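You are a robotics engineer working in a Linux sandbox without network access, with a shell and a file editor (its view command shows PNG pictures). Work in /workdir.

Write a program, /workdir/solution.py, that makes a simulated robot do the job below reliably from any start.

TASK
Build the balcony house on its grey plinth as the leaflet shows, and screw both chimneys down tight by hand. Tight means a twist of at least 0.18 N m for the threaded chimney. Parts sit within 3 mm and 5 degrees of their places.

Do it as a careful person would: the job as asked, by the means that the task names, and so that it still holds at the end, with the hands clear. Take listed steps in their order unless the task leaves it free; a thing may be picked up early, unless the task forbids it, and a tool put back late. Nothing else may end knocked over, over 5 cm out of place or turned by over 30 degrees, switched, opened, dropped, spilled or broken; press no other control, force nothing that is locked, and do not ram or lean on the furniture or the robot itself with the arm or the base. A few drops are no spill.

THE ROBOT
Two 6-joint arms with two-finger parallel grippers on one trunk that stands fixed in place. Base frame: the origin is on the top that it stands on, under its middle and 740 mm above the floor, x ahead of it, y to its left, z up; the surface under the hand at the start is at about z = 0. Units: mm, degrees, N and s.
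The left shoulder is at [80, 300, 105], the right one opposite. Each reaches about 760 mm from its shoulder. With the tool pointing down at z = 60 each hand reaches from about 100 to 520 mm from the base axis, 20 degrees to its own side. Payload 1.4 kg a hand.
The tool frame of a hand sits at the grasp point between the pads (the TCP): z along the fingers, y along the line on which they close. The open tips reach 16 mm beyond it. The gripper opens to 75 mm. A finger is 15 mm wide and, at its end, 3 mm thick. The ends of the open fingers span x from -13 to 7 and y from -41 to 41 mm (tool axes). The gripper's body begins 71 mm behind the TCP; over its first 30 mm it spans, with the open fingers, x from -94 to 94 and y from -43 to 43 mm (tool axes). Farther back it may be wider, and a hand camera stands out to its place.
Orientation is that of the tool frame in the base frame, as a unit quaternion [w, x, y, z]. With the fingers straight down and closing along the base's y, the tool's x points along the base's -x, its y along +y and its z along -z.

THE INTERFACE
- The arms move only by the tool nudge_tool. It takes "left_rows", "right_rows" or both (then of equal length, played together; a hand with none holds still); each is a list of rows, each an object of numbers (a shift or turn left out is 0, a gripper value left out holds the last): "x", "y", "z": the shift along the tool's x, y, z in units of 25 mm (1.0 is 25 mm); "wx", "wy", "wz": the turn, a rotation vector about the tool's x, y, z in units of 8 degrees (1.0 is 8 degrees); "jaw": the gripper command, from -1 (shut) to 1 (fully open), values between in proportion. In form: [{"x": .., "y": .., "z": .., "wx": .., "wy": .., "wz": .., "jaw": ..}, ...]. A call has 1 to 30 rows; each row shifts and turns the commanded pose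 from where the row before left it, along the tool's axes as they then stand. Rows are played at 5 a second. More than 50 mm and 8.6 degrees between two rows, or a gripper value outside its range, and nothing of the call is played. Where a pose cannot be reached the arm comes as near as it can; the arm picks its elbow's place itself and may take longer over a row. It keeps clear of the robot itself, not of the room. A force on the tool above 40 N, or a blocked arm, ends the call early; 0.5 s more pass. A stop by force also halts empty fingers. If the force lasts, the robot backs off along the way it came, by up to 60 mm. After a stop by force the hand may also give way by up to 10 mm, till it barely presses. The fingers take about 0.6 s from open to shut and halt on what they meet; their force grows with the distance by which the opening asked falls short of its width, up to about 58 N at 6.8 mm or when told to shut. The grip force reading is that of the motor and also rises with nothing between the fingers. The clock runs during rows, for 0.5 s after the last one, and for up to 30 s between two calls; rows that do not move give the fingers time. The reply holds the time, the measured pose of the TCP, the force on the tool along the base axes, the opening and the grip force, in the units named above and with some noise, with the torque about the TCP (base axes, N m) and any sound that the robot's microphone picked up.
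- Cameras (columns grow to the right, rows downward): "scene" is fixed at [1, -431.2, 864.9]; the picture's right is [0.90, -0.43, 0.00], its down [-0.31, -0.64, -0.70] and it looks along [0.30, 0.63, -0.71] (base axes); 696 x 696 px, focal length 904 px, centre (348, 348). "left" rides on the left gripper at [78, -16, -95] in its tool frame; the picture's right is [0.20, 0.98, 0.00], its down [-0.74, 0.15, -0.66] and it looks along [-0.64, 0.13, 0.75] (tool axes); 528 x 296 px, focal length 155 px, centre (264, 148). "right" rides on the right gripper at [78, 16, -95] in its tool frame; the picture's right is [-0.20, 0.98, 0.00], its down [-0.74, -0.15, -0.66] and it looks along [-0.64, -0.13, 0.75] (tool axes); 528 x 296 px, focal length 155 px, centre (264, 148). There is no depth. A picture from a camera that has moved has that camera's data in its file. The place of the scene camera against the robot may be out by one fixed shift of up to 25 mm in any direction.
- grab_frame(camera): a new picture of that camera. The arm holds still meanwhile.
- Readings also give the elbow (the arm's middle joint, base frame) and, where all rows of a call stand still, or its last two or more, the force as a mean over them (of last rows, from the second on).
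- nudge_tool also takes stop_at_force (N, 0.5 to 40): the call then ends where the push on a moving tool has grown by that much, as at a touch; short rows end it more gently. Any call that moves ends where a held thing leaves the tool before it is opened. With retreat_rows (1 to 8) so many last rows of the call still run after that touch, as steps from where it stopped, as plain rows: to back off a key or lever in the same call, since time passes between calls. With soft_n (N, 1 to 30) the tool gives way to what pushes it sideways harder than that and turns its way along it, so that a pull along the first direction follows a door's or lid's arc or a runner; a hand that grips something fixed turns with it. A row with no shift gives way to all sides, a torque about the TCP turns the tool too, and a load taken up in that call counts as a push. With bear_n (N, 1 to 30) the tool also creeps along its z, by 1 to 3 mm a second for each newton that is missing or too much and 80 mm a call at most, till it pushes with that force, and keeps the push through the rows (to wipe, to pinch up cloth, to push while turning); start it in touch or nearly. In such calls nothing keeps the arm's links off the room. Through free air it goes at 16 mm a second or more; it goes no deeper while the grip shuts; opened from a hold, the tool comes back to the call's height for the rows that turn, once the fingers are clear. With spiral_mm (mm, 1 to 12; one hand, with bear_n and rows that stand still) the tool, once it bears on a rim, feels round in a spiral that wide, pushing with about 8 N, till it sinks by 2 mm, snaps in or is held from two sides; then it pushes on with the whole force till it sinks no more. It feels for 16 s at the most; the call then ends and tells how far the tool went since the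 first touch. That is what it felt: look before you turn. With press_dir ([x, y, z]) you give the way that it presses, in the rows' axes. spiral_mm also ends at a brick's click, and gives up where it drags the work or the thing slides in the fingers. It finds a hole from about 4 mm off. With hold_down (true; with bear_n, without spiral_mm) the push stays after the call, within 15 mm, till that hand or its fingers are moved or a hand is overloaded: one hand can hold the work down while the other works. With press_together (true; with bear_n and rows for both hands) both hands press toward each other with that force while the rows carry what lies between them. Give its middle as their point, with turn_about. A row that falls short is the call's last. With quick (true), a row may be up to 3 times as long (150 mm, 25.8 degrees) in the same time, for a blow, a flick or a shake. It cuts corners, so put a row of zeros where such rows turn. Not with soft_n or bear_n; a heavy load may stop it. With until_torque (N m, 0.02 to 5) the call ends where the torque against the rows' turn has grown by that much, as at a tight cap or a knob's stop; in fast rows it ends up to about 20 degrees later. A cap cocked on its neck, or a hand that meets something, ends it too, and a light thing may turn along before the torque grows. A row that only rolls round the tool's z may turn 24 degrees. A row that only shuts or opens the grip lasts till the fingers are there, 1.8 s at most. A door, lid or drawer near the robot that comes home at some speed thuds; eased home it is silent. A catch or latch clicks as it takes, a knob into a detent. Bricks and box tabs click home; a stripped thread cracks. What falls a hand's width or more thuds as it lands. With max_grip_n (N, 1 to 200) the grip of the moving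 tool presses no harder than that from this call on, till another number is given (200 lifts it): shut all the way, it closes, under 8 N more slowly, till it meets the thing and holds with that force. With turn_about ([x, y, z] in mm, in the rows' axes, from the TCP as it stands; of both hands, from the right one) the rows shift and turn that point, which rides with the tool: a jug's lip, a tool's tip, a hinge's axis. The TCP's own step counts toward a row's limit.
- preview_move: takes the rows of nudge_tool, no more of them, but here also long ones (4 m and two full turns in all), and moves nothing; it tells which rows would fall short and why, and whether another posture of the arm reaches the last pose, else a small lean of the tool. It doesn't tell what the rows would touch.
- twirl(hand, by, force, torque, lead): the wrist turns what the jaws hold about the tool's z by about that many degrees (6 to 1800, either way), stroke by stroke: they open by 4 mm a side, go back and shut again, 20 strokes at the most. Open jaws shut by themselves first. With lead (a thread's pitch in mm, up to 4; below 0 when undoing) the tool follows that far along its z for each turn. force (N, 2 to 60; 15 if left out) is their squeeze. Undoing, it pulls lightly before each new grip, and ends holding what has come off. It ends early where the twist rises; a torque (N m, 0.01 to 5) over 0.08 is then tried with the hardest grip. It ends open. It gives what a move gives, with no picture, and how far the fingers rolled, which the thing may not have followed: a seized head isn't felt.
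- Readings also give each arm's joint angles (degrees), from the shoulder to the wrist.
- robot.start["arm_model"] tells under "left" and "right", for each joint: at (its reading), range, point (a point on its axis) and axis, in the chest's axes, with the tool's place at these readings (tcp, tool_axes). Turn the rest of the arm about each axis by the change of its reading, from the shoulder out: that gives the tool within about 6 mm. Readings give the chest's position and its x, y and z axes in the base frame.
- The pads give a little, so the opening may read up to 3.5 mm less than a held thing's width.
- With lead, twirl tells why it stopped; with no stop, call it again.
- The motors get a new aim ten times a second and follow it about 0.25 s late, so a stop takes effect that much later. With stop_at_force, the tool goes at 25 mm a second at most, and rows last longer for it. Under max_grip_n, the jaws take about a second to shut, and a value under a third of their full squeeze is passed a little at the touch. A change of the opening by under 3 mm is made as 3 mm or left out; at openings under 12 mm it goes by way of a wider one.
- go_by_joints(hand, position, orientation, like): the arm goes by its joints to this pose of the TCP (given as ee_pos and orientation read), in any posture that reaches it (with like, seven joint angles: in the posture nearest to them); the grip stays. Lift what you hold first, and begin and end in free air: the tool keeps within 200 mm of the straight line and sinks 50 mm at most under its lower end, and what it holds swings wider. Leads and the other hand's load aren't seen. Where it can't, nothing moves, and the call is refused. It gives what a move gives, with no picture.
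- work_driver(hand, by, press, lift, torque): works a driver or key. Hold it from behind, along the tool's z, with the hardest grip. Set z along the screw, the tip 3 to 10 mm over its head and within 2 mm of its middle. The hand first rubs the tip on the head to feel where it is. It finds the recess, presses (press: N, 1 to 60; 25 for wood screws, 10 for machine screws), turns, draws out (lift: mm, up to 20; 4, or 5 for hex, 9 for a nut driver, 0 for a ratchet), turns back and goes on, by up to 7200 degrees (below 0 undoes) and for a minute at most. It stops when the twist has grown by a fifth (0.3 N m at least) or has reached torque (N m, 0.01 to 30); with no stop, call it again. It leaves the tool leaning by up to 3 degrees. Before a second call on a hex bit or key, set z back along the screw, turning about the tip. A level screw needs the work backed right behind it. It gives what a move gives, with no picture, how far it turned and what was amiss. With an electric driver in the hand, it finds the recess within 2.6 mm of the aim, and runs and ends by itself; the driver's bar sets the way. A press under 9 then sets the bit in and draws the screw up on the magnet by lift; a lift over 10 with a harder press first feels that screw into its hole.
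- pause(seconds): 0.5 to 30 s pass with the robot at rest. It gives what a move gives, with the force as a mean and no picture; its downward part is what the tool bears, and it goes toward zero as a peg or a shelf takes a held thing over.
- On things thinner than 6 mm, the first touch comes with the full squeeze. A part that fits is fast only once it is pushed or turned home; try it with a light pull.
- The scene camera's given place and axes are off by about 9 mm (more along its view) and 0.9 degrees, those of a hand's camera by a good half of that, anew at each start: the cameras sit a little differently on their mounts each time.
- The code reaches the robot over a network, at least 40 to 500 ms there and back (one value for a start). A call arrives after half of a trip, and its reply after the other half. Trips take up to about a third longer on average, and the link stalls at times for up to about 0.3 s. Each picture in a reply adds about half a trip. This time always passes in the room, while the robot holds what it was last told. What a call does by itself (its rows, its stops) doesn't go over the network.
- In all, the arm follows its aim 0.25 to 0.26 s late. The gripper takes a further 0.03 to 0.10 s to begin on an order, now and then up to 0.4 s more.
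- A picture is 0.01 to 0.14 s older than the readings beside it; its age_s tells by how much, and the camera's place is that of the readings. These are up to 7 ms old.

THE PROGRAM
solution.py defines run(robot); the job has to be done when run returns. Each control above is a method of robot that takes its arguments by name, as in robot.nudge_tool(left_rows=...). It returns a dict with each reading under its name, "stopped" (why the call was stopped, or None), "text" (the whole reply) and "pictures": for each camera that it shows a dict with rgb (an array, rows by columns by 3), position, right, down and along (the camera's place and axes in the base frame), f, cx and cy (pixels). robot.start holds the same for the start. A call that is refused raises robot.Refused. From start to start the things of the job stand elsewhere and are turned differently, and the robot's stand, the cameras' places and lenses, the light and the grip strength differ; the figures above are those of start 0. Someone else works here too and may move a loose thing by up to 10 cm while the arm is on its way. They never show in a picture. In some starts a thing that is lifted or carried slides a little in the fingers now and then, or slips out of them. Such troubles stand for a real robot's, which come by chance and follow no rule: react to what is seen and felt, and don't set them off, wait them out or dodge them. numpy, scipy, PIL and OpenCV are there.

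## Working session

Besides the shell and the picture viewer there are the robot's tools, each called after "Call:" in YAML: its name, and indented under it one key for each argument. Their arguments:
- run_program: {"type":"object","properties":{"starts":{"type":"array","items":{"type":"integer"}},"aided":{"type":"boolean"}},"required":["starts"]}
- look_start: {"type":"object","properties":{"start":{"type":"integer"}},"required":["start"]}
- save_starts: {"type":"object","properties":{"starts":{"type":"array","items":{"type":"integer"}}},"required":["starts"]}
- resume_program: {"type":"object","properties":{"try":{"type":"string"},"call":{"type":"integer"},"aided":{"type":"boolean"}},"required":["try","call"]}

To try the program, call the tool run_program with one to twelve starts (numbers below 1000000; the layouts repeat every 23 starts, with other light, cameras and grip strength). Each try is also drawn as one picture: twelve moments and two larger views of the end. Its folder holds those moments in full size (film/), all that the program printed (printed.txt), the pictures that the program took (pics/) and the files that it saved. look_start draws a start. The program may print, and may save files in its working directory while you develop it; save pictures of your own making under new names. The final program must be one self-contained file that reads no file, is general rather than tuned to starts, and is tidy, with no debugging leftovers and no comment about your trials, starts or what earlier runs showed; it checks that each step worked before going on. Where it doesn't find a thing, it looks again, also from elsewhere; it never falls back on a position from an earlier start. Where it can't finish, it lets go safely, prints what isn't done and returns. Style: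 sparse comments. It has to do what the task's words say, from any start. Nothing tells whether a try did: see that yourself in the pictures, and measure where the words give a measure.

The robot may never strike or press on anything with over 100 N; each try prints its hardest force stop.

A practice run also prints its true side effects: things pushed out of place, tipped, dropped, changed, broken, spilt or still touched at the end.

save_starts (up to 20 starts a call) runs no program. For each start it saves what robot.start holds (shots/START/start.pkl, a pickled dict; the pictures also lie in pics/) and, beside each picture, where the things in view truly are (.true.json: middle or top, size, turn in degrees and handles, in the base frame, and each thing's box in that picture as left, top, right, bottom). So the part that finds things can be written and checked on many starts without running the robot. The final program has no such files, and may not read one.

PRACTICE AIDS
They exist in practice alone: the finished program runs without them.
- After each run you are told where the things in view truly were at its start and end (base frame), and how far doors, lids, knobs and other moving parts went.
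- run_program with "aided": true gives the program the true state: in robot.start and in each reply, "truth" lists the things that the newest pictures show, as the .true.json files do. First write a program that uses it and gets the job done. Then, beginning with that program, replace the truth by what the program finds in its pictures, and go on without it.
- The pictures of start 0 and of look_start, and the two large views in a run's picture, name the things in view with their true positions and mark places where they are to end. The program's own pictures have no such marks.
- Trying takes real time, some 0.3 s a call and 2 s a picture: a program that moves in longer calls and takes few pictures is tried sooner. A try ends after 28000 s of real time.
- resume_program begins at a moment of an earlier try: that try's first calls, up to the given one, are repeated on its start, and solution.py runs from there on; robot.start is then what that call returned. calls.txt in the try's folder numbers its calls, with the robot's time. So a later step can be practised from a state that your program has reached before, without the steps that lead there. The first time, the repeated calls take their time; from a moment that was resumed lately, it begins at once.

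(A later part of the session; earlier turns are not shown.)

```bash
cd /workdir && cat src/job.py
```

```text
from watch import *

# ---------------------------------------------------------------- handling parts

OVER_ENTRY = 18.0
GRIP_SPREAD = (1.2, 0.4, 1.2, 0.6, 1.5, 0.6)
SLIDE_SPREAD = (6, 0.3, 6, 0.5, 10, 0.5)
FINE = (4.0, 2.5, 1.5, 1.2)


class Handler(Watch):
    def __init__(self, robot):
        super().__init__(robot)
        self.fitted, self.leg = {}, None

    @property
    def plinth(self):
        return self.named("plinth")[0]

    def house(self):
        return [self.plinth, *self.fitted.values()]

    def seat(self, step):
        return self.named(step.host)[0].world @ shift(step.seat)

    def lose(self, part, why):
        self.forget(part)
        raise Setback(f"the {part.name} {why}")

    def refind(self, part, views):
        """Refines where a loose part lies."""
        before = part.T
        part.ground(2.5, 2.5)
        outlines = align(views, [part], [part] + [view.node for view in views], self.parts, FINE)
        merit = rate(part, [o for o in outlines if o.view is views[-1]], views[-1:], self.parts)
        log("refind", part.name, twist(inv(before) @ part.T), merit, getattr(part, "dbg", 0))  # DEV
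        snap("refind" + part.name, views, outlines) if len(views) > 1 or (merit or 0) < 0.4 else 0  # DEV
        if merit is not None and merit < 0.3:
            part.T = before
            self.lose(part, "is not where it was")

    def refind_house(self, views, without=None):
        """Refines where the house stands, searching ever wider if it has been moved."""
        plinth, before, tries = self.plinth, self.plinth.T, []
        bodies = [part for part in self.house() if part is not without]
        for slide, view in [(0, None), *itertools.product((6, 20, 45, 60), views)]:
            plinth.T, views[-1].node.T = before, views[-1].node.prior
            if slide:
                Matcher(view).search(bodies, plinth, (slide, slide, 0, 0, 0, slide / 3), self.parts, (5.0, 2.4, 1.6))
            plinth.ground(2, 1.5)
            outlines = align(views, bodies, [plinth, views[-1].node], self.parts, FINE)
            tries.append((agreement(outlines)[0], plinth.T))
            doubtful = any(share < 0.68 and amount > 60 for share, amount in (agreement(outlines, None, v) for v in views))
            if max(t[0] for t in tries) > 0.6 and (len(tries) > len(views) or not doubtful):
                break
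        share, plinth.T = max(tries, key=lambda t: t[0])
        log("house", twist(inv(before) @ plinth.T), np.array([t[0] for t in tries]), [np.round(agreement(outlines, None, v), 2) for v in views])  # DEV
        if share < 0.4:
            plinth.T = before
            raise Setback("the house is not to be seen in its place")

    def grip(self, arm, part, take, opening, width):
        """Comes down on a part from above, looking at it on the way, and shuts the jaws."""
        self.travel(self.use(arm), arm.joints(raised(part.world @ take, TABLE_RISE)), opening)
        planned, views = part.world, [self.look(arm)]
        self.refind(part, views)
        over = min(apply(part.world, part.shape.corners)[:, 2].max() - apply(part.world @ take, PAD * UP)[2] + 14, 50)
        arm.settle(raised(part.world @ take, over), 2.0)
        views.append(self.look(arm))
        self.refind(part, views)
        if self.take_stock([views[-1], self.scene()]) or apart(planned @ take, part.world @ take)[0] > 6:
            raise Setback("a part has been moved")
        if norm((arm.tool - part.world @ take)[:2, 3]) > 2:
            arm.settle(raised(part.world @ take, over), 1.5)
        arm.settle(part.world @ take, 1.0, 12)
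        log("at grasp", twist(inv(part.world @ take) @ arm.tool), (arm.tool - part.world @ take)[:3, 3])  # DEV
        arm.jaws(0)
        log("shut", arm.width, width, (arm.tool - part.world @ take)[:3, 3])  # DEV
        if not -4.5 < arm.width - width < 3.5:
            arm.jaws(opening)
            raise Setback(f"the {part.name} is not in the fingers as it should be")

    def pick(self, leg):
        arm, part, self.leg = leg.arm, leg.part, leg
        self.grip(arm, part, leg.take, leg.opening, leg.width)
        off = apply(inv(arm.tool) @ part.world @ leg.take, PAD * UP) * (1, 0, 1)
        part.parent = Node(shift(off), arm.node, GRIP_SPREAD)
        part.T, arm.held = shift(-PAD * UP) @ inv(leg.grasp), part
        arm.line(raised(arm.tool, TABLE_RISE), 16)
        self.measure_hold(arm)

    def slipped(self, arm):
        return arm.held and arm.width < self.leg.width - 5

    def measure_hold(self, arm, at_house=False):
        """Refines where the held part sits in the fingers, and where the house stands."""
        if self.slipped(arm):
            raise Setback(f"the {arm.held.name} slipped out of the fingers")
        part, hold, views = arm.held, arm.held.parent, [self.look(arm)]
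        if at_house:
            views.append(self.scene())
            self.refind_house(views)
        before, tries = hold.T, []
        for widen in (0, 0.5, 1, 2):
            hold.T = before
            if widen:
                Matcher(views[0], part.shape.paint[0]).search([part], hold, widen * np.array(SLIDE_SPREAD), self.parts)
            hold.put(hold.T, GRIP_SPREAD)
            outlines = align(views[:1], [part], [hold], self.parts, FINE)
            share, amount = agreement(outlines)
            tries.append((share * amount ** 0.3, hold.T, hold.prior))
            if share > 0.62:
                break
        hold.T, hold.prior = max(tries, key=lambda t: t[0])[1:]
        if at_house:
            self.plinth.ground(1.0, 0.6)
            outlines = align(views, [part, *self.house()], [hold, self.plinth, views[1].node], self.parts, FINE[1:])
        log("hold", part.name, twist(shift(-PAD * UP) @ hold.T), twist(tries[0][1])[4], np.array([t[0] for t in tries]), [np.round(agreement(outlines, part, v), 2) for v in views])  # DEV
        snap("hold" + part.name, views, outlines)  # DEV

    def let_go(self, arm, rise):
        part = arm.held
        part.T, part.parent, arm.held = part.world, None, None
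        arm.jaws(opening_for(self.leg.width))
        arm.line(raised(arm.tool, rise), 20)

    def tool_for(self, arm, pose):
        return pose @ inv(arm.held.world) @ arm.tool

    def lower(self, arm, tool, height, step):
        """Goes down to a height over a tool pose; tells how far short of it the hand stays."""
        arm.line(raised(tool, height), step)
        log("lower", height, (arm.tool - raised(tool, height))[:3, 3], rotvec((arm.tool @ inv(tool))[:3, :3]), arm.force)  # DEV
        return arm.tool[2, 3] - tool[2, 3] - height

    def set_down(self, arm, place):
        part = arm.held
        self.travel(arm, arm.joints(raised(self.tool_for(arm, place), TABLE_RISE)))
        self.measure_hold(arm)
        arm.settle(raised(self.tool_for(arm, place), 8), 2.0)
        self.lower(arm, self.tool_for(arm, place), -2.5, 5)
        arm.ease()
        self.let_go(arm, TABLE_RISE)
        part.T = place
        self.refind(part, [self.look(arm)])

    def put_aside(self, arm):
        """Sets the held part down wherever that can be done as it sits in the fingers."""
        self.measure_hold(arm)
        places, crowding = self.free_places(arm.held, 300)
        cost = crowding + self.strain(arm, self.tool_for(arm, places), opening_for(arm.width), self.obstacles(arm), TABLE_RISE)
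        if not (cost < np.inf).any():
            raise Setback(f"found no place to put the {arm.held.name} down")
        self.set_down(arm, places[cost.argmin()])


# ---------------------------------------------------------------- the job

FEEL_OFFSETS = [(0, 0), (0, 0), (1.3, 0), (-1.3, 0), (0, 1.3), (0, -1.3), (1.8, 1.8), (-1.8, -1.8), (1.8, -1.8), (-1.8, 1.8)]
SEAT_PLAY = 2.2
THREAD_START = 4.5
STROKE = 90.0
SNUG, TIGHT = 0.12, 0.31
MOST_SETBACKS = 14


class Job(Handler):
    def __init__(self, robot):
        super().__init__(robot)
        self.drag, self.tight, self.turned, self.faults = None, set(), collections.Counter(), []

    def fit(self, leg, step):
        """Brings the held part over its guide, feels it in and lowers it to its seat."""
        arm, part = leg.arm, leg.part
        planned = self.seat(step) @ leg.twin @ leg.grasp

        def seated():
            self.measure_hold(arm, True)
            tool = self.tool_for(arm, self.seat(step) @ leg.twin)
            slid, swung = apart(leg.grasp, inv(part.world) @ arm.tool)
            if slid > 9 or swung > 12 or apart(planned, tool)[0] > 25:
                raise Setback(f"the {part.name} has slid in the fingers, or the house has moved")
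            return tool

        self.travel(arm, arm.joints(raised(planned, step.entry + OVER_ENTRY)))
        tool, inside = seated(), max(step.entry - 10, -2.5)
        for offset in FEEL_OFFSETS:
            arm.settle(raised(tool, step.entry + 7), 1.5, 8)
            tool = shift(self.plinth.world[:3, :2] @ offset) @ seated()
            arm.settle(raised(tool, step.entry + 4), 0.5, 8)
            self.dev_relative(part, step)  # DEV
            lag = self.lower(arm, tool, inside, 4)
            if step.name == "chimney":
                self.dev_relative(part, step)  # DEV
                axis = shift(part.world[:3, 3])
                arm.play(arm.joints(axis @ rz(np.linspace(5, 25, 5)) @ inv(axis) @ raised(tool, inside)))
                log("twisted", lag, arm.tool[2, 3] - tool[2, 3] - inside); self.dev_relative(part, step); arm.ease(); self.measure_hold(arm, True)  # DEV
                break
            if lag < 5:
                break
            arm.line(raised(tool, step.entry + 10), 8)
        else:
            raise Setback(f"the {part.name} would not go in")
        bottom = step.release + planned[2, 3] - tool[2, 3] if step.release else -2.5
        for height in np.linspace(inside, bottom, math.ceil((inside - bottom) / 45) + 1)[1:]:
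            if self.lower(arm, tool, height, 9) > 14:
                break
        arm.ease()
        self.dev_relative(part, step)  # DEV

    def gauge(self, arm, step, heights):
        """Tells how high over its seat a fitted part stands; None if it is not on its guide."""
        part, level = self.fitted[step], (inv(self.plinth.world) @ self.seat(step))[2, 3]
        seated = raised(part.T, level - part.T[2, 3])
        for again in range(3):
            part.T, tries = seated, []
            views = [shot.view for shot in self.tour(arm, [part.middle] * 2, 260)] if again else [self.look(arm)]
            views.append(self.scene())
            self.refind_house(views, part)
            for height in heights:
                part.put(raised(seated, height), (0.5, 0.5, 3, 0.6, 0.6, 6 if step.name == "chimney" else 0.5))
                outlines = align(views, [part], [part], self.parts, FINE[1:])
                merit = rate(part, outlines, views, self.parts) or 0
                tries.append((merit * agreement(outlines)[1] ** 0.3, merit, part.T))
                if height > 4 + step.release and max(t[1] for t in tries) > 0.62:
                    break
            _, merit, part.T = max(tries, key=lambda t: t[0])
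            high = part.T[2, 3] - level
            log("gauge", part.name, twist(inv(seated) @ part.T), merit, [(round(t[1], 2), round(t[2][2, 3] - level, 1)) for t in tries[:4]], getattr(part, "dbg", 0))  # DEV
            snap("gauge" + part.name, views, [Outline(v, part, self.parts) for v in views])  # DEV
            self.dev_relative(part, step)  # DEV
            if merit > 0.35 if again else merit > 0.45 and high < rest_height(step) + SEAT_PLAY:
                return high
        return None

    def confirm(self, leg, step):
        """Sees that a part has gone home, and helps it down if it hasn't."""
        arm, part, seat = leg.arm, leg.part, self.seat(step)
        twin = rz(heading((inv(seat) @ part.T)[:, 0])) if step.name == "chimney" else leg.twin
        part.T, part.parent, self.fitted[step] = inv(self.plinth.world) @ seat @ twin, self.plinth, part
        opening = 0 if step.release else opening_for(leg.width)
        for last in (False, False, True):
            high = self.gauge(arm, step, np.arange(0, step.entry + 2, 3.5))
            if high is None:
                del self.fitted[step]
                self.lose(part, "is not in its place")
            if high < rest_height(step) + SEAT_PLAY:
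                part.T = raised(part.T, rest_height(step) - high)
                return
            if last:
                return self.faults.append(f"the {part.name} sits {high:.0f} mm high")
            on_top = part.shape.high[0, 2] - apply(leg.grasp, PAD * UP)[2] + 8
            tool = raised(part.world @ leg.grasp, on_top if step.release else 0)
            self.travel(arm, arm.joints(raised(tool, 45)), opening)
            arm.settle(tool, 1.0, 8)
            arm.jaws(0)
            self.lower(arm, tool, rest_height(step) - high - 6, 4)
            arm.ease()
            arm.jaws(opening)
            arm.line(raised(arm.tool, 50))

    def screw(self, step):
        """Gives a chimney some strokes, and small steps once it grows snug, till it is tight."""
        arm, part = self.use(self.builder()), self.fitted[step]
        width = PINCHES["chimney"][0][2]
        opening, outward = opening_for(width), heading(part.middle - arm.foot)

        def tools(yaw, height=0.0):
            return shift(part.middle + (7 + height) * UP) @ rz(yaw) @ ry(180 - lean) @ shift(-PAD * UP)

        def swing(a, b, height, **options):
            arc = np.linspace(a, b, math.ceil(abs(b - a) / 7.6 + 0.01) + 1)[1:]
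            return arm.play(arm.joints(tools(arc, height)), **options)

        ways = []
        for lean, start in itertools.product(TURNING_LEAN + np.array([0, -7, 7, 14]), outward + np.arange(15, 76, 15)):
            arc = tools(start - np.linspace(0, STROKE, 7))
            ways.append((self.strain(arm, arc, opening, self.things([part]), 35).max(), lean, start))
        cost, lean, start = min(ways, key=lambda way: way[0])
        if cost == np.inf:
            raise Setback("there is no room to turn the chimney")
        yaw = start - (start - heading(part.world[:, 0])) % 45
        self.travel(arm, arm.joints(tools(yaw, 35)), opening)
        arm.settle(tools(yaw, 20), 2.0)
        twists = []
        for stroke in range(6):
            if stroke:
                swing(yaw, start, 0)
                yaw = start
            if norm((arm.tool - tools(yaw))[:3, 3] * (1, 1, 0.4)) > 1.6:
                arm.settle(tools(yaw), 1.2, 12)
            arm.jaws(0)
            if abs(arm.width - width) > 5.5:
                raise Setback("the chimney is not between the fingers")
            first = heading(arm.tool[:, 2])
            if not twists or twists[-1] < SNUG:
                swing(yaw, start - STROKE, -2, until_torque=SNUG)
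                twists.append(arm.torque[2])
                yaw += wrap(heading(arm.tool[:, 2]) - yaw)
            while yaw > start - STROKE + 3 and not is_tight(twists):
                swing(yaw, yaw - 7.5, -2)
                twists.append(arm.torque[2])
                yaw -= 7.5
            if twists[-1] > SNUG:
                arm.ease()
            angle = wrap(first - heading(arm.tool[:, 2]))
            part.T = raised(part.T @ rz(-angle), -angle / 360)
            self.turned[step] += angle
            log("stroke", self.turned[step], arm.width, np.array(twists[-8:]), (arm.tool - tools(yaw))[:3, 3])  # DEV
            arm.jaws(opening)
            if is_tight(twists):
                break
        arm.line(raised(arm.tool, 35))
        high = self.gauge(arm, step, (0, 2.2, THREAD_START))
        if high is None:
            del self.fitted[step], self.turned[step]
            self.lose(part, "has come off its rod")
        if is_tight(twists):
            if high > 3 and self.turned[step] < 900:
                raise Setback("the chimney binds before it is down")
            self.tight.add(step)
        elif self.turned[step] > 3000:
            raise Setback("the chimney does not come tight")

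    def slide_plinth(self):
        drag, plinth = self.drag, self.plinth
        arm, opening = drag.arm, opening_for(drag.width)
        self.grip(arm, plinth, drag.grasp, opening, drag.width)
        grasp = inv(plinth.world) @ arm.tool
        tools = drag.path @ grasp
        arm.play(arm.joints(np.concatenate([straight(a, b, 4)[1:] for a, b in zip(tools, tools[1:])])))
        arm.line(tools[-1])
        arm.ease()
        plinth.T, self.drag, self.reserved = arm.tool @ inv(grasp), None, self.reserved[-2:]
        log("dragged", twist(inv(drag.path[-1]) @ plinth.T), arm.width)  # DEV
        arm.jaws(opening)
        arm.line(raised(arm.tool, TABLE_RISE))
        self.refind_house([self.look(arm), self.scene()])

    def prepare_site(self):
        if self.drag is None:
            self.drag = self.plan_drag(self.plinth)
            self.reserved = [hulls("plinth", T)[0] for T in self.drag.path] + [
                capsule(np.eye(4), self.drag.path[-1][:3, 3], self.drag.arm.foot, 45)]
            log("drag planned", apart(self.drag.path[0], self.drag.path[-1]))  # DEV
        in_way = [p for p in self.loose() if not p.racked and sweep_gaps(self.drag.path[None, 1:], p)[0] < 6]
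        if in_way:
            self.carry(self.next_leg(in_way[0]))
        else:
            self.slide_plinth()

    def carry(self, leg, step=None):
        log("LEG", leg.part.name, leg.arm.hand, "final" if leg.final else leg.place[:2, 3], "pinch", apply(leg.grasp, PAD * UP), "lean", np.degrees(np.arccos(-leg.grasp[2, 2])), self.dbg)  # DEV
        self.pick(leg)
        if not leg.final:
            return self.set_down(leg.arm, leg.place @ leg.twin)
        try:
            self.fit(leg, step)
        except Setback:
            if not self.slipped(leg.arm) or norm((leg.part.world - self.seat(step))[:2, 3]) > 6:
                raise
        self.let_go(leg.arm, min(step.entry + OVER_ENTRY, 60))
        self.confirm(leg, step)

    def undone(self):
        return [step for step in STEPS if step not in (self.tight if step.name == "chimney" else self.fitted)]

    def advance(self, step):
        if self.strip is None:
            return self.survey()
        if step in self.fitted:
            return self.screw(step)
        parts = [part for part in self.loose() if part.name == step.name]
        if not parts or not self.named("plinth"):
            raise Setback(f"the {'plinth' if parts else step.name} is not to be found")
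        if not self.fitted and not self.handy(self.plinth, 7):
            return self.prepare_site()
        seat = self.seat(step)
        part = min(parts, key=lambda p: norm(p.middle - seat[:3, 3]))
        self.carry(self.next_leg(part, raised(seat, step.release), step.entry - step.release + OVER_ENTRY), step)

    def clear_hands(self):
        for arm in self.arms:
            if self.slipped(arm):
                self.forget(arm.held)
                arm.held = None
            cramped = self.clearance(arm, arm.q[None], arm.width, self.obstacles(arm), CLUTTER_HEIGHT)[0] < 8
            if cramped and not arm.held:
                arm.jaws(opening_for(arm.width) if arm.squeeze > 5 else arm.width)
            if cramped:
                arm.line(raised(arm.tool, 50), 12)
            if arm.held:
                self.put_aside(arm)

    def recover(self):
        """Frees the hands after a setback, and finds the house and the parts again."""
        self.drag = None
        self.clear_hands()
        if self.strip is not None:
            if self.fitted:
                shots = self.tour(self.builder(), [self.plinth.middle], 300)
                self.refind_house([shot.view for shot in shots] + [self.scene()])
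            self.search()

    def build(self):
        setbacks, shaken = 0, False
        for _ in range(90):
            checkpoint(self)  # DEV
            if not self.undone() or setbacks > MOST_SETBACKS:
                break
            try:
                if shaken:
                    self.recover()
                shaken = False
                self.advance(self.undone()[0])
            except (Setback, self.robot.Refused) as why:
                print("Setback:", why)
                log("SETBACK", why); versus_truth(self)  # DEV
                setbacks, shaken = setbacks + 1, True

    def finish(self):
        for action in [self.clear_hands] + [functools.partial(self.park, arm) for arm in self.arms]:
            with contextlib.suppress(Setback, self.robot.Refused):
                action()
        left = self.faults + [f"a {step.name} is not {'tight' if step in self.fitted else 'fitted'}" for step in self.undone()]
        print("Not done: " + ", ".join(left) if left else "The house is built and both chimneys are tight.")
    def dev_relative(self, part, step): relative_truth(self, part, step)  # DEV


def rest_height(step):
    return THREAD_START if step.name == "chimney" else 0.0


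def is_tight(twists):
    """Tight by two readings in a row, or by a lasting lower one when the house turns along."""
    return sum(twists[-2:]) > 2 * TIGHT or len(twists) > 4 and min(twists[-5:]) > 0.22


def run(robot):
    job = Job(robot)
    job.build()
    job.finish()
```

```bash
cd /workdir && cat src/find.py
```

```text
from see import *

# ---------------------------------------------------------------- finding things

STOCK = {"plinth": 1, "roof": 1, "floor": 1, "door": 1, "shutter": 2, "door rack": 1, "peg rack": 1,
         "leaflet": 2, "upper storey": 1, "ground storey": 1, "handrail": 1, "baluster": 4, "chimney": 2}
FIXTURES = ("door rack", "peg rack", "leaflet")
SYMMETRY = {"roof": 2, "handrail": 2, "door": 2, "shutter": 2, "door rack": 2, "peg rack": 2,
            "chimney": 8, "baluster": 24}
LOOKALIKES = [("ground storey", "upper storey"), ("door rack", "peg rack")]
PANELS = ("door", "shutter")
FACING_ROBOT = rz(-90)
RACK_FLOOR = 6.0
SIDES_DOWN = [rx(90), ry(90), rx(-90), ry(-90), rx(180)]
TOPPLED = {"ground storey": SIDES_DOWN, "upper storey": SIDES_DOWN, "door": SIDES_DOWN[:2],
           "shutter": SIDES_DOWN[:2], "floor": [rx(188.4), rx(90)], "baluster": [rx(90)],
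           "roof": [rx(221.5), rx(180), ry(90)], "handrail": [rx(90)], "chimney": [rx(85.2), rx(180)]}


def twins(name):
    """The turns that leave a part looking the same."""
    return rz(np.linspace(0, 360, SYMMETRY.get(name, 1), endpoint=False))


def bottom(name, poses):
    return (poses[..., 2, :3] @ SHAPES[name].corners.T).min(-1) + poses[..., 2, 3]


def on_table(name, poses):
    return raised(poses, -bottom(name, poses))


@functools.cache
def rests(name):
    """Poses in which a part may lie at the origin, the upright one first."""
    return on_table(name, np.array([np.eye(4), *TOPPLED.get(name, [])]))


def tipping(a, b):
    """The least turn from one direction to another, as a rotation vector."""
    return unit(np.cross(a, b)) * np.degrees(np.arccos(np.clip((a * b).sum(-1, keepdims=True), -1, 1)))


def turned_about(point, v):
    return shift(point) @ untwist(np.concatenate([0 * v, v], -1)) @ shift(-point)


class Part(Node):
    """A thing of the kit. Its base is the height that it rests at, or None if it is propped up."""

    def __init__(self, name, T, base=0.0):
        super().__init__(T, shape=SHAPES[name])
        self.name, self.base = name, base

    @property
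    def racked(self):
        return self.base == RACK_FLOOR

    @property
    def upset(self):
        return bool(self.base is None or self.world[2, 2] < 0.9)

    def level(self, base):
        """The nearest pose in which the part would rest at that height."""
        T, ups = self.world, (rests(self.name)[:, None] @ twins(self.name))[..., 2, :3].reshape(-1, 3)
        T = T @ turned_about(self.shape.middle, tipping(ups[(ups @ T[2, :3]).argmax()], T[2, :3]))
        return raised(on_table(self.name, T), base)

    def off(self, T):
        return norm(apply(T, self.shape.corners) - apply(self.world, self.shape.corners)).max()

    def find_base(self):
        bases = (RACK_FLOOR, 0.0) if self.name in PANELS and self.world[2, 2] > 0.9 else (0.0,)
        self.base = next((base for base in bases if self.off(self.level(base)) < 3), None)

    def loosen(self, slide, swivel, rise=0.25, tilt=0.15):
        """Sets the spread round the present pose, given along and across the table."""
        R = self.world[:3, :3] ** 2
        self.put(self.T, np.sqrt(np.square([(slide, slide, rise), (tilt, tilt, swivel)]) @ R).ravel())

    def ground(self, slide, swivel):
        """As loosen, round the pose in which the part rests."""
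        if self.base is None:
            return self.loosen(slide, swivel, slide, swivel)
        self.loosen(slide, swivel)
        self.prior = self.level(self.base)

    def depth_in(self, other):
        """How deep the middles of this part's solids lie in another's."""
        p = apply(inv(other.world) @ self.world, (self.shape.low + self.shape.high) / 2)[:, None]
        return np.minimum(p - other.shape.low, other.shape.high - p).min(2).max()


def sightings(view, name, known):
    """Places on the table where a picture shows a part's paint that nothing known explains."""
    shape = SHAPES[name]
    paint, step, height = shape.paint[0], max(3.0, shape.radius / 16), 16 if name == "plinth" else shape.middle[2]
    grid = lattice(np.arange(-60, 720, step), np.arange(-860, 860, step), [height])[:, :, 0]
    uv = view.project(grid)
    mass = lookup(view.paint_maps[paint], uv) / np.float32(255) * view.within(uv)
    mass[(mass < 0.4) | (norm(grid - view.eye) > min(0.15 * shape.radius, 3.2) * view.f)] = 0
    if name.endswith("rack"):
        mass *= np.any([norm(grid - k.middle) < 130 for k in known if k.name in PANELS], 0)
    hit = cast(view.eye, unit(grid[mass > 0] - view.eye), [*known, *view.robot_bodies])[1]
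    mass[mass > 0] *= ~np.isin(hit, (paint, ROBOT, PAPER, STEEL))
    size = 0.3 * shape.radius / step
    peak = cv2.GaussianBlur(mass, (0, 0), size) - 0.8 * cv2.GaussianBlur(mass, (0, 0), 3 * size)
    i, j = np.nonzero((peak == cv2.dilate(peak, np.ones((int(2 * size) * 2 + 1,) * 2))) & (peak > 0.08))
    return [(peak[i[k], j[k]], grid[i[k], j[k]], view) for k in np.argsort(-peak[i, j])[:7]]


def gathered(seen, radius):
    """Joins sightings of the same place: spots with their views, the likeliest first."""
    while seen:
        peaks, spots = (np.array([s[k] for s in seen]) for k in (0, 1))
        near = norm(spots[:, None] - spots) < radius
        group = near[(near @ peaks ** 2).argmax()]
        yield sorted((s[1:] for s, inside in zip(seen, group) if inside),
                     key=lambda s: norm(s[0] - s[1].eye) / s[1].f + 9 * (not best_views([s[1]], s[0], 1, 30)))
        seen = [s for s, inside in zip(seen, group) if not inside]


def guesses(matcher, name, spot, known):
    """The poses round a spot that suit one picture best."""
    shape, view, base = SHAPES[name], matcher.view, RACK_FLOOR * (name in PANELS)
    pixels = shape.radius * view.f / norm(spot - view.eye)
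    blurs = (5.0, 2.4, 1.6) if pixels > 70 else (2.4, 1.6, 1.0) if pixels > 15 else (1.6, 1.0, 1.0)
    starts, swivel = raised(rz(np.arange(0, 360 / SYMMETRY.get(name, 1), 22.5)), base), 7
    starts = shift((spot - apply_all(starts, shape.middle[None])[:, 0]) * (1, 1, 0)) @ starts
    if name == "leaflet":
        offsets = lattice((-40, 10, 60), (-90, -30, 30, 90), [-spot[2]]).reshape(-1, 3)
        starts, swivel = shift(spot + offsets) @ FACING_ROBOT, 2.5
    found = []
    for T in starts:
        part = Part(name, T, base)
        part.loosen(min(2 + shape.radius / 7, 22), swivel)
        found.append((matcher.search([part], part, part.spread, known, blurs, 400), part))
    found.sort(key=lambda f: -f[0])
    return [part for score, part in found[:3] if score > max(0.2, 0.75 * found[0][0])]


def rate(part, outlines, views, others):
    """Tells from 0 to 1 how well a part suits the pictures; None if they hardly show it."""
    edges, amount = agreement(outlines, part)
    if amount < 3 + part.shape.radius / 5:
        return None
    colour = colour_agreement(views, part, [k for k in others if k is not part])
    part.dbg = edges, colour, amount  # DEV
    return edges * min(1.0, 0.15 + colour)


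def judge(part, views, known, slack=1.0):
    others = [k for k in known if k is not part]
    part.loosen(6, 6, *((6, 6) if part.base is None else (0.25 * slack ** 2, 0.15 * slack)))
    merit = rate(part, align(views, [part], [part], others), views, others)
    return 0.0 if merit is None or any(part.depth_in(k) > 3.5 for k in others) else merit


def best_views(views, point, count, rim=3):
    views = [v for v in views if v.within(v.project(point), rim)
             and cast(v.eye, unit([point - v.eye]), v.robot_bodies)[0][0] > norm(point - v.eye)]
    return sorted(views, key=lambda v: norm(point - v.eye) / v.f)[:count]


def lacking(name, known):
    return STOCK[name] - sum(part.name == name for part in known)


def least_merit(name):
    return 0.3 if name == "leaflet" else 0.5


def best_reading(part, views, others, slack=1.0):
    """Tries a part as its lookalike and turned round; gives the merit and the best of them."""
    names = next((group for group in LOOKALIKES if part.name in group), [part.name])
    turns = [np.eye(4), rx(180)][:1 + part.upset]
    if part.name not in (*SYMMETRY, "leaflet"):
        turns += [T @ rz(180) for T in turns]
    middle, rated = part.shape.middle, []
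    for name, half_turn in itertools.product(names, turns):
        option = Part(name, part.T @ shift(middle) @ half_turn @ shift(-middle), part.base)
        merit = judge(option, views, others, slack)
        amount = sum(Outline(view, option, others).weight.sum() for view in views) if len(turns) > 1 else 1
        rated.append((merit * amount ** 0.5, merit, option))
    log("reading", part.name, [np.round(r[:2], 2) for r in rated], level=2)  # DEV
    return max(rated, key=lambda r: r[0])[1:]


def hunt(names, views, known, slack=1.0):
    """Adds to the known parts the upright ones of these kinds that one view shows and others bear out."""
    seen = {name: [] for name in names if lacking(name, known)}
    for view, name in itertools.product(views, seen):
        seen[name] += sightings(view, name, known)
    for name, shape in ((name, SHAPES[name]) for name in seen):
        for group in itertools.islice(gathered(seen[name], 8 + shape.radius / 2), lacking(name, known) + 3):
            for spot, view in group[:2 * bool(lacking(name, known))]:
                matcher, some = Matcher(view, shape.paint[0]), list(dict.fromkeys([view] + best_views(views, spot, 5)))
                rated = [(judge(part, some[:3], known, slack), part) for part in guesses(matcher, name, spot, known)]
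                merit, part = max(rated, key=lambda r: r[0], default=(0, None))
                if merit > 0.6 * least_merit(name):
                    merit, part = best_reading(part, some, known, slack)
                log("hunt", name, spot, len(group), merit, level=2)  # DEV
                if merit > least_merit(name) and lacking(part.name, known):
                    known.append(part)
                    break


def review(known, views):
    """Takes the best reading of each part, and drops what the views don't bear out."""
    rated = [best_reading(part, best_views(views, part.middle, 7), [k for k in known if k is not part])
             for part in known]
    known.clear()
    for merit, part in sorted(rated, key=lambda r: -r[0]):
        if merit > 0.8 * least_merit(part.name) and lacking(part.name, known):
            known.append(part)


# ---------------------------------------------------------------- finding a fallen part, however it lies

SKETCH_POINTS = 72


@functools.cache
def sketches(name):
    """A part's edges as seen from all round: the directions, and for each the points, tangents, weights and inner sides."""
    part, k = Part(name, shift(300 * UP)), np.arange(140)
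    cameras = shift(part.middle) @ rz(137.5 * k) @ ry(np.degrees(np.arccos(1 - (k + 0.5) / 70))) @ shift(-330 * UP)
    picture, rows = dict(rgb=np.zeros((200, 200, 3)), f=2200 / part.shape.radius ** 0.5, cx=100, cy=100), []
    for camera in cameras:
        o = Outline(View(picture, Node(camera)), part)
        some = np.resize(np.argsort(-o.weight * RANDOM.uniform(0.3, 1, len(o.weight))), SKETCH_POINTS)
        rows.append(np.c_[o.points, o.along, o.weight, o.inward][some].T)
    return -cameras[:, :3, 2], np.float32(rows)


class Clues:
    """What one picture shows of a missing part round a point: edges, and paint that nothing known explains."""

    def __init__(self, view, name, point, known):
        self.view, self.name, self.scale = view, name, view.f / norm(point - view.eye)
        uv = lattice(*(np.arange(1.5, n, 3) for n in view.size)).swapaxes(0, 1)
        depth, hit = (cv2.resize(np.float32(a).reshape(uv.shape[:2]), view.size, interpolation=cv2.INTER_NEAREST)
                      for a in cast(view.eye, view.rays(uv.reshape(-1, 2)), [*known, *view.robot_bodies])[:2])
        areas = [view.paint_maps[paint] / np.float32(255) * cv2.erode(np.float32(~np.isin(hit, (paint, ROBOT, PAPER))), None)
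                 for paint in dict.fromkeys(SHAPES[name].paint) if paint != DARK]
        self.area, self.depth = sum(areas), depth
        self.field = cv2.merge([view.grain, *(cv2.Sobel(areas[0], -1, *d, scale=0.4) for d in ((1, 0), (0, 1)))])

    def votes(self, points):
        uv = self.view.project(points)
        shown = self.view.within(uv) & (norm(points - self.view.eye) < lookup(self.depth, uv, cv2.INTER_NEAREST) + 5)
        return np.array([lookup(self.area, uv) * shown, shown])

    def scores(self, poses, blur, count):
        """For each pose, the sums of edges met, of paint met and of edges in sight."""
        view, blur, out = self.view, max(1.0, blur * self.scale), []
        field = cv2.GaussianBlur(self.field, (0, 0), blur) * blur
        directions, drawings = sketches(self.name)
        middle = np.float32(SHAPES[self.name].middle)[:, None]
        for C in np.array_split(np.float32(inv(view.node.world) @ poses), len(poses) // 1500 + 1):
            drawing = drawings[((inv(C)[:, :3, 3] - middle.T) @ directions.T).argmax(1), :, :count]
            p, t = C[:, :3, :3] @ drawing[:, :3] + C[:, :3, 3:], C[:, :3, :3] @ drawing[:, 3:6]
            inner = 0.65 * p + 0.35 * (C[:, :3, :3] @ middle + C[:, :3, 3:])
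            x, within = (c[:, :2] / np.maximum(c[:, 2:], 1) for c in (p, inner))
            uv, within = (c.swapaxes(1, 2) * np.float32(view.f) + np.float32(view.centre) for c in (x, within))
            du, dv = (t[:, :2] - x * t[:, 2:]).swapaxes(0, 1)
            found, length = lookup(field, uv), du * du + dv * dv + 1e-6
            edges = ((found[..., 0] * (dv * dv - du * du) - 2 * found[..., 1] * du * dv) / length
                     + (found[..., 3] * du - found[..., 2] * dv) * drawing[:, 7] / np.sqrt(length))
            shown = view.within(uv) & (np.sqrt((p * p).sum(1)) < lookup(self.depth, uv, cv2.INTER_NEAREST) + 5)
            weight = drawing[:, 6] * shown / drawing[:, 6].sum(1, keepdims=True)
            out.append([(weight * value).sum(1) for value in (edges, lookup(self.area, within), 1)])
        return np.concatenate(out, 1)


def scatter(name, point, clues, known, count):
    """Random poses lying on whatever is under them, most of them where the pictures show stray paint."""
    shape, cell = SHAPES[name], 4.0
    span = np.arange(-280, 281, cell)
    grid, above = lattice(span, span, [0])[:, :, 0] + point * (1, 1, 0), point + 9000 * UP
    rays = unit(grid - above)
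    relief = (above[2] + rays[..., 2] * cast(above, rays.reshape(-1, 3), known)[0].reshape(len(span), -1)).clip(0)
    odds = 0
    for height in {round(h / 8) * 8 for h in apply_all(rests(name), shape.middle[None])[:, 0, 2]}:
        paint, shown = sum(clue.votes(grid + (relief + height)[..., None] * UP) for clue in clues)
        odds = np.maximum(odds, paint / (shown + 1))
    odds = (odds ** 3 * np.exp(-(norm(grid - point) / 200) ** 2)).ravel() + 1e-9
    spots = grid.reshape(-1, 3)[RANDOM.choice(len(odds), count, p=odds / odds.sum())]
    spots += RANDOM.normal(size=(count, 3)) * (1, 1, 0) * (2 + shape.radius / 8)
    tilts = RANDOM.normal(size=(count, 3)) * RANDOM.choice((0, 0, 0, 10, 25, 70), (count, 1))
    poses = rz(RANDOM.uniform(0, 360, count)) @ RANDOM.choice(rests(name), count) @ turned_about(shape.middle, tilts)
    poses = on_table(name, shift(spots - apply_all(poses, shape.middle[None])[:, 0]) @ poses)
    lift = np.zeros(count)
    for corner in sketches(name)[1][::3, :3, 0]:
        p = poses[:, :3, :3] @ corner + poses[:, :3, 3]
        i, j = np.rint((p - grid[0, 0])[:, :2].T / cell).astype(int).clip(0, len(span) - 1)
        lift = np.maximum(lift, relief[i, j] - p[:, 2])
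    return raised(poses, lift * (np.arange(count) % 4 > 0))


def locate(name, point, views, known):
    """The pose round a point that suits all the pictures best: its merit and the part."""
    shape, clues = SHAPES[name], [Clues(view, name, point, known) for view in views]

    def score(poses, blur, count):
        edges, paint, shown = sum(clue.scores(poses.reshape(-1, 4, 4), blur, count) for clue in clues)
        return (edges / (shown + 1) * (0.25 + paint / (shown + 0.5))).reshape(poses.shape[:-2])

    poses, size = scatter(name, point, clues, known, 30000), 1.5 + shape.radius / 9
    scores = score(poses, size, 30)
    for keep, tries, share in ((250, 24, 1), (120, 30, 0.85), (60, 50, 0.7), (30, 70, 0.5), (16, 90, 0.35), (10, 120, 0.25)):
        poses, blur = poses[np.argsort(-scores)[:keep]], share * size
        steps = RANDOM.normal(size=(2, keep, tries, 3)) * np.linspace(0, blur, tries)[:, None]
        poses = shift(steps[0]) @ poses[:, None] @ turned_about(shape.middle, steps[1] * 85 / shape.radius)
        scores = score(poses, blur, SKETCH_POINTS)
        poses, scores = poses[np.arange(keep), scores.argmax(1)], scores.max(1)
    rated = []
    for T in poses[np.argsort(-scores)]:
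        part = Part(name, T, None)
        if len(rated) < 3 and all(norm(part.middle - other.middle) > 4 for _, other in rated):
            near = best_views(views, part.middle, 7)
            merit, part = best_reading(part, near, known)
            rated.append((merit * min(1, len(near) / 3 + 0.1), part))
    log("locate", name, np.sort(scores)[::-3], [(round(m, 2), p.middle.round()) for m, p in rated], level=2)  # DEV
    return max(rated, key=lambda r: r[0])
def log(*a, level=1): pass  # DEV
def snap(*a): pass  # DEV
def record(*a): pass  # DEV
```

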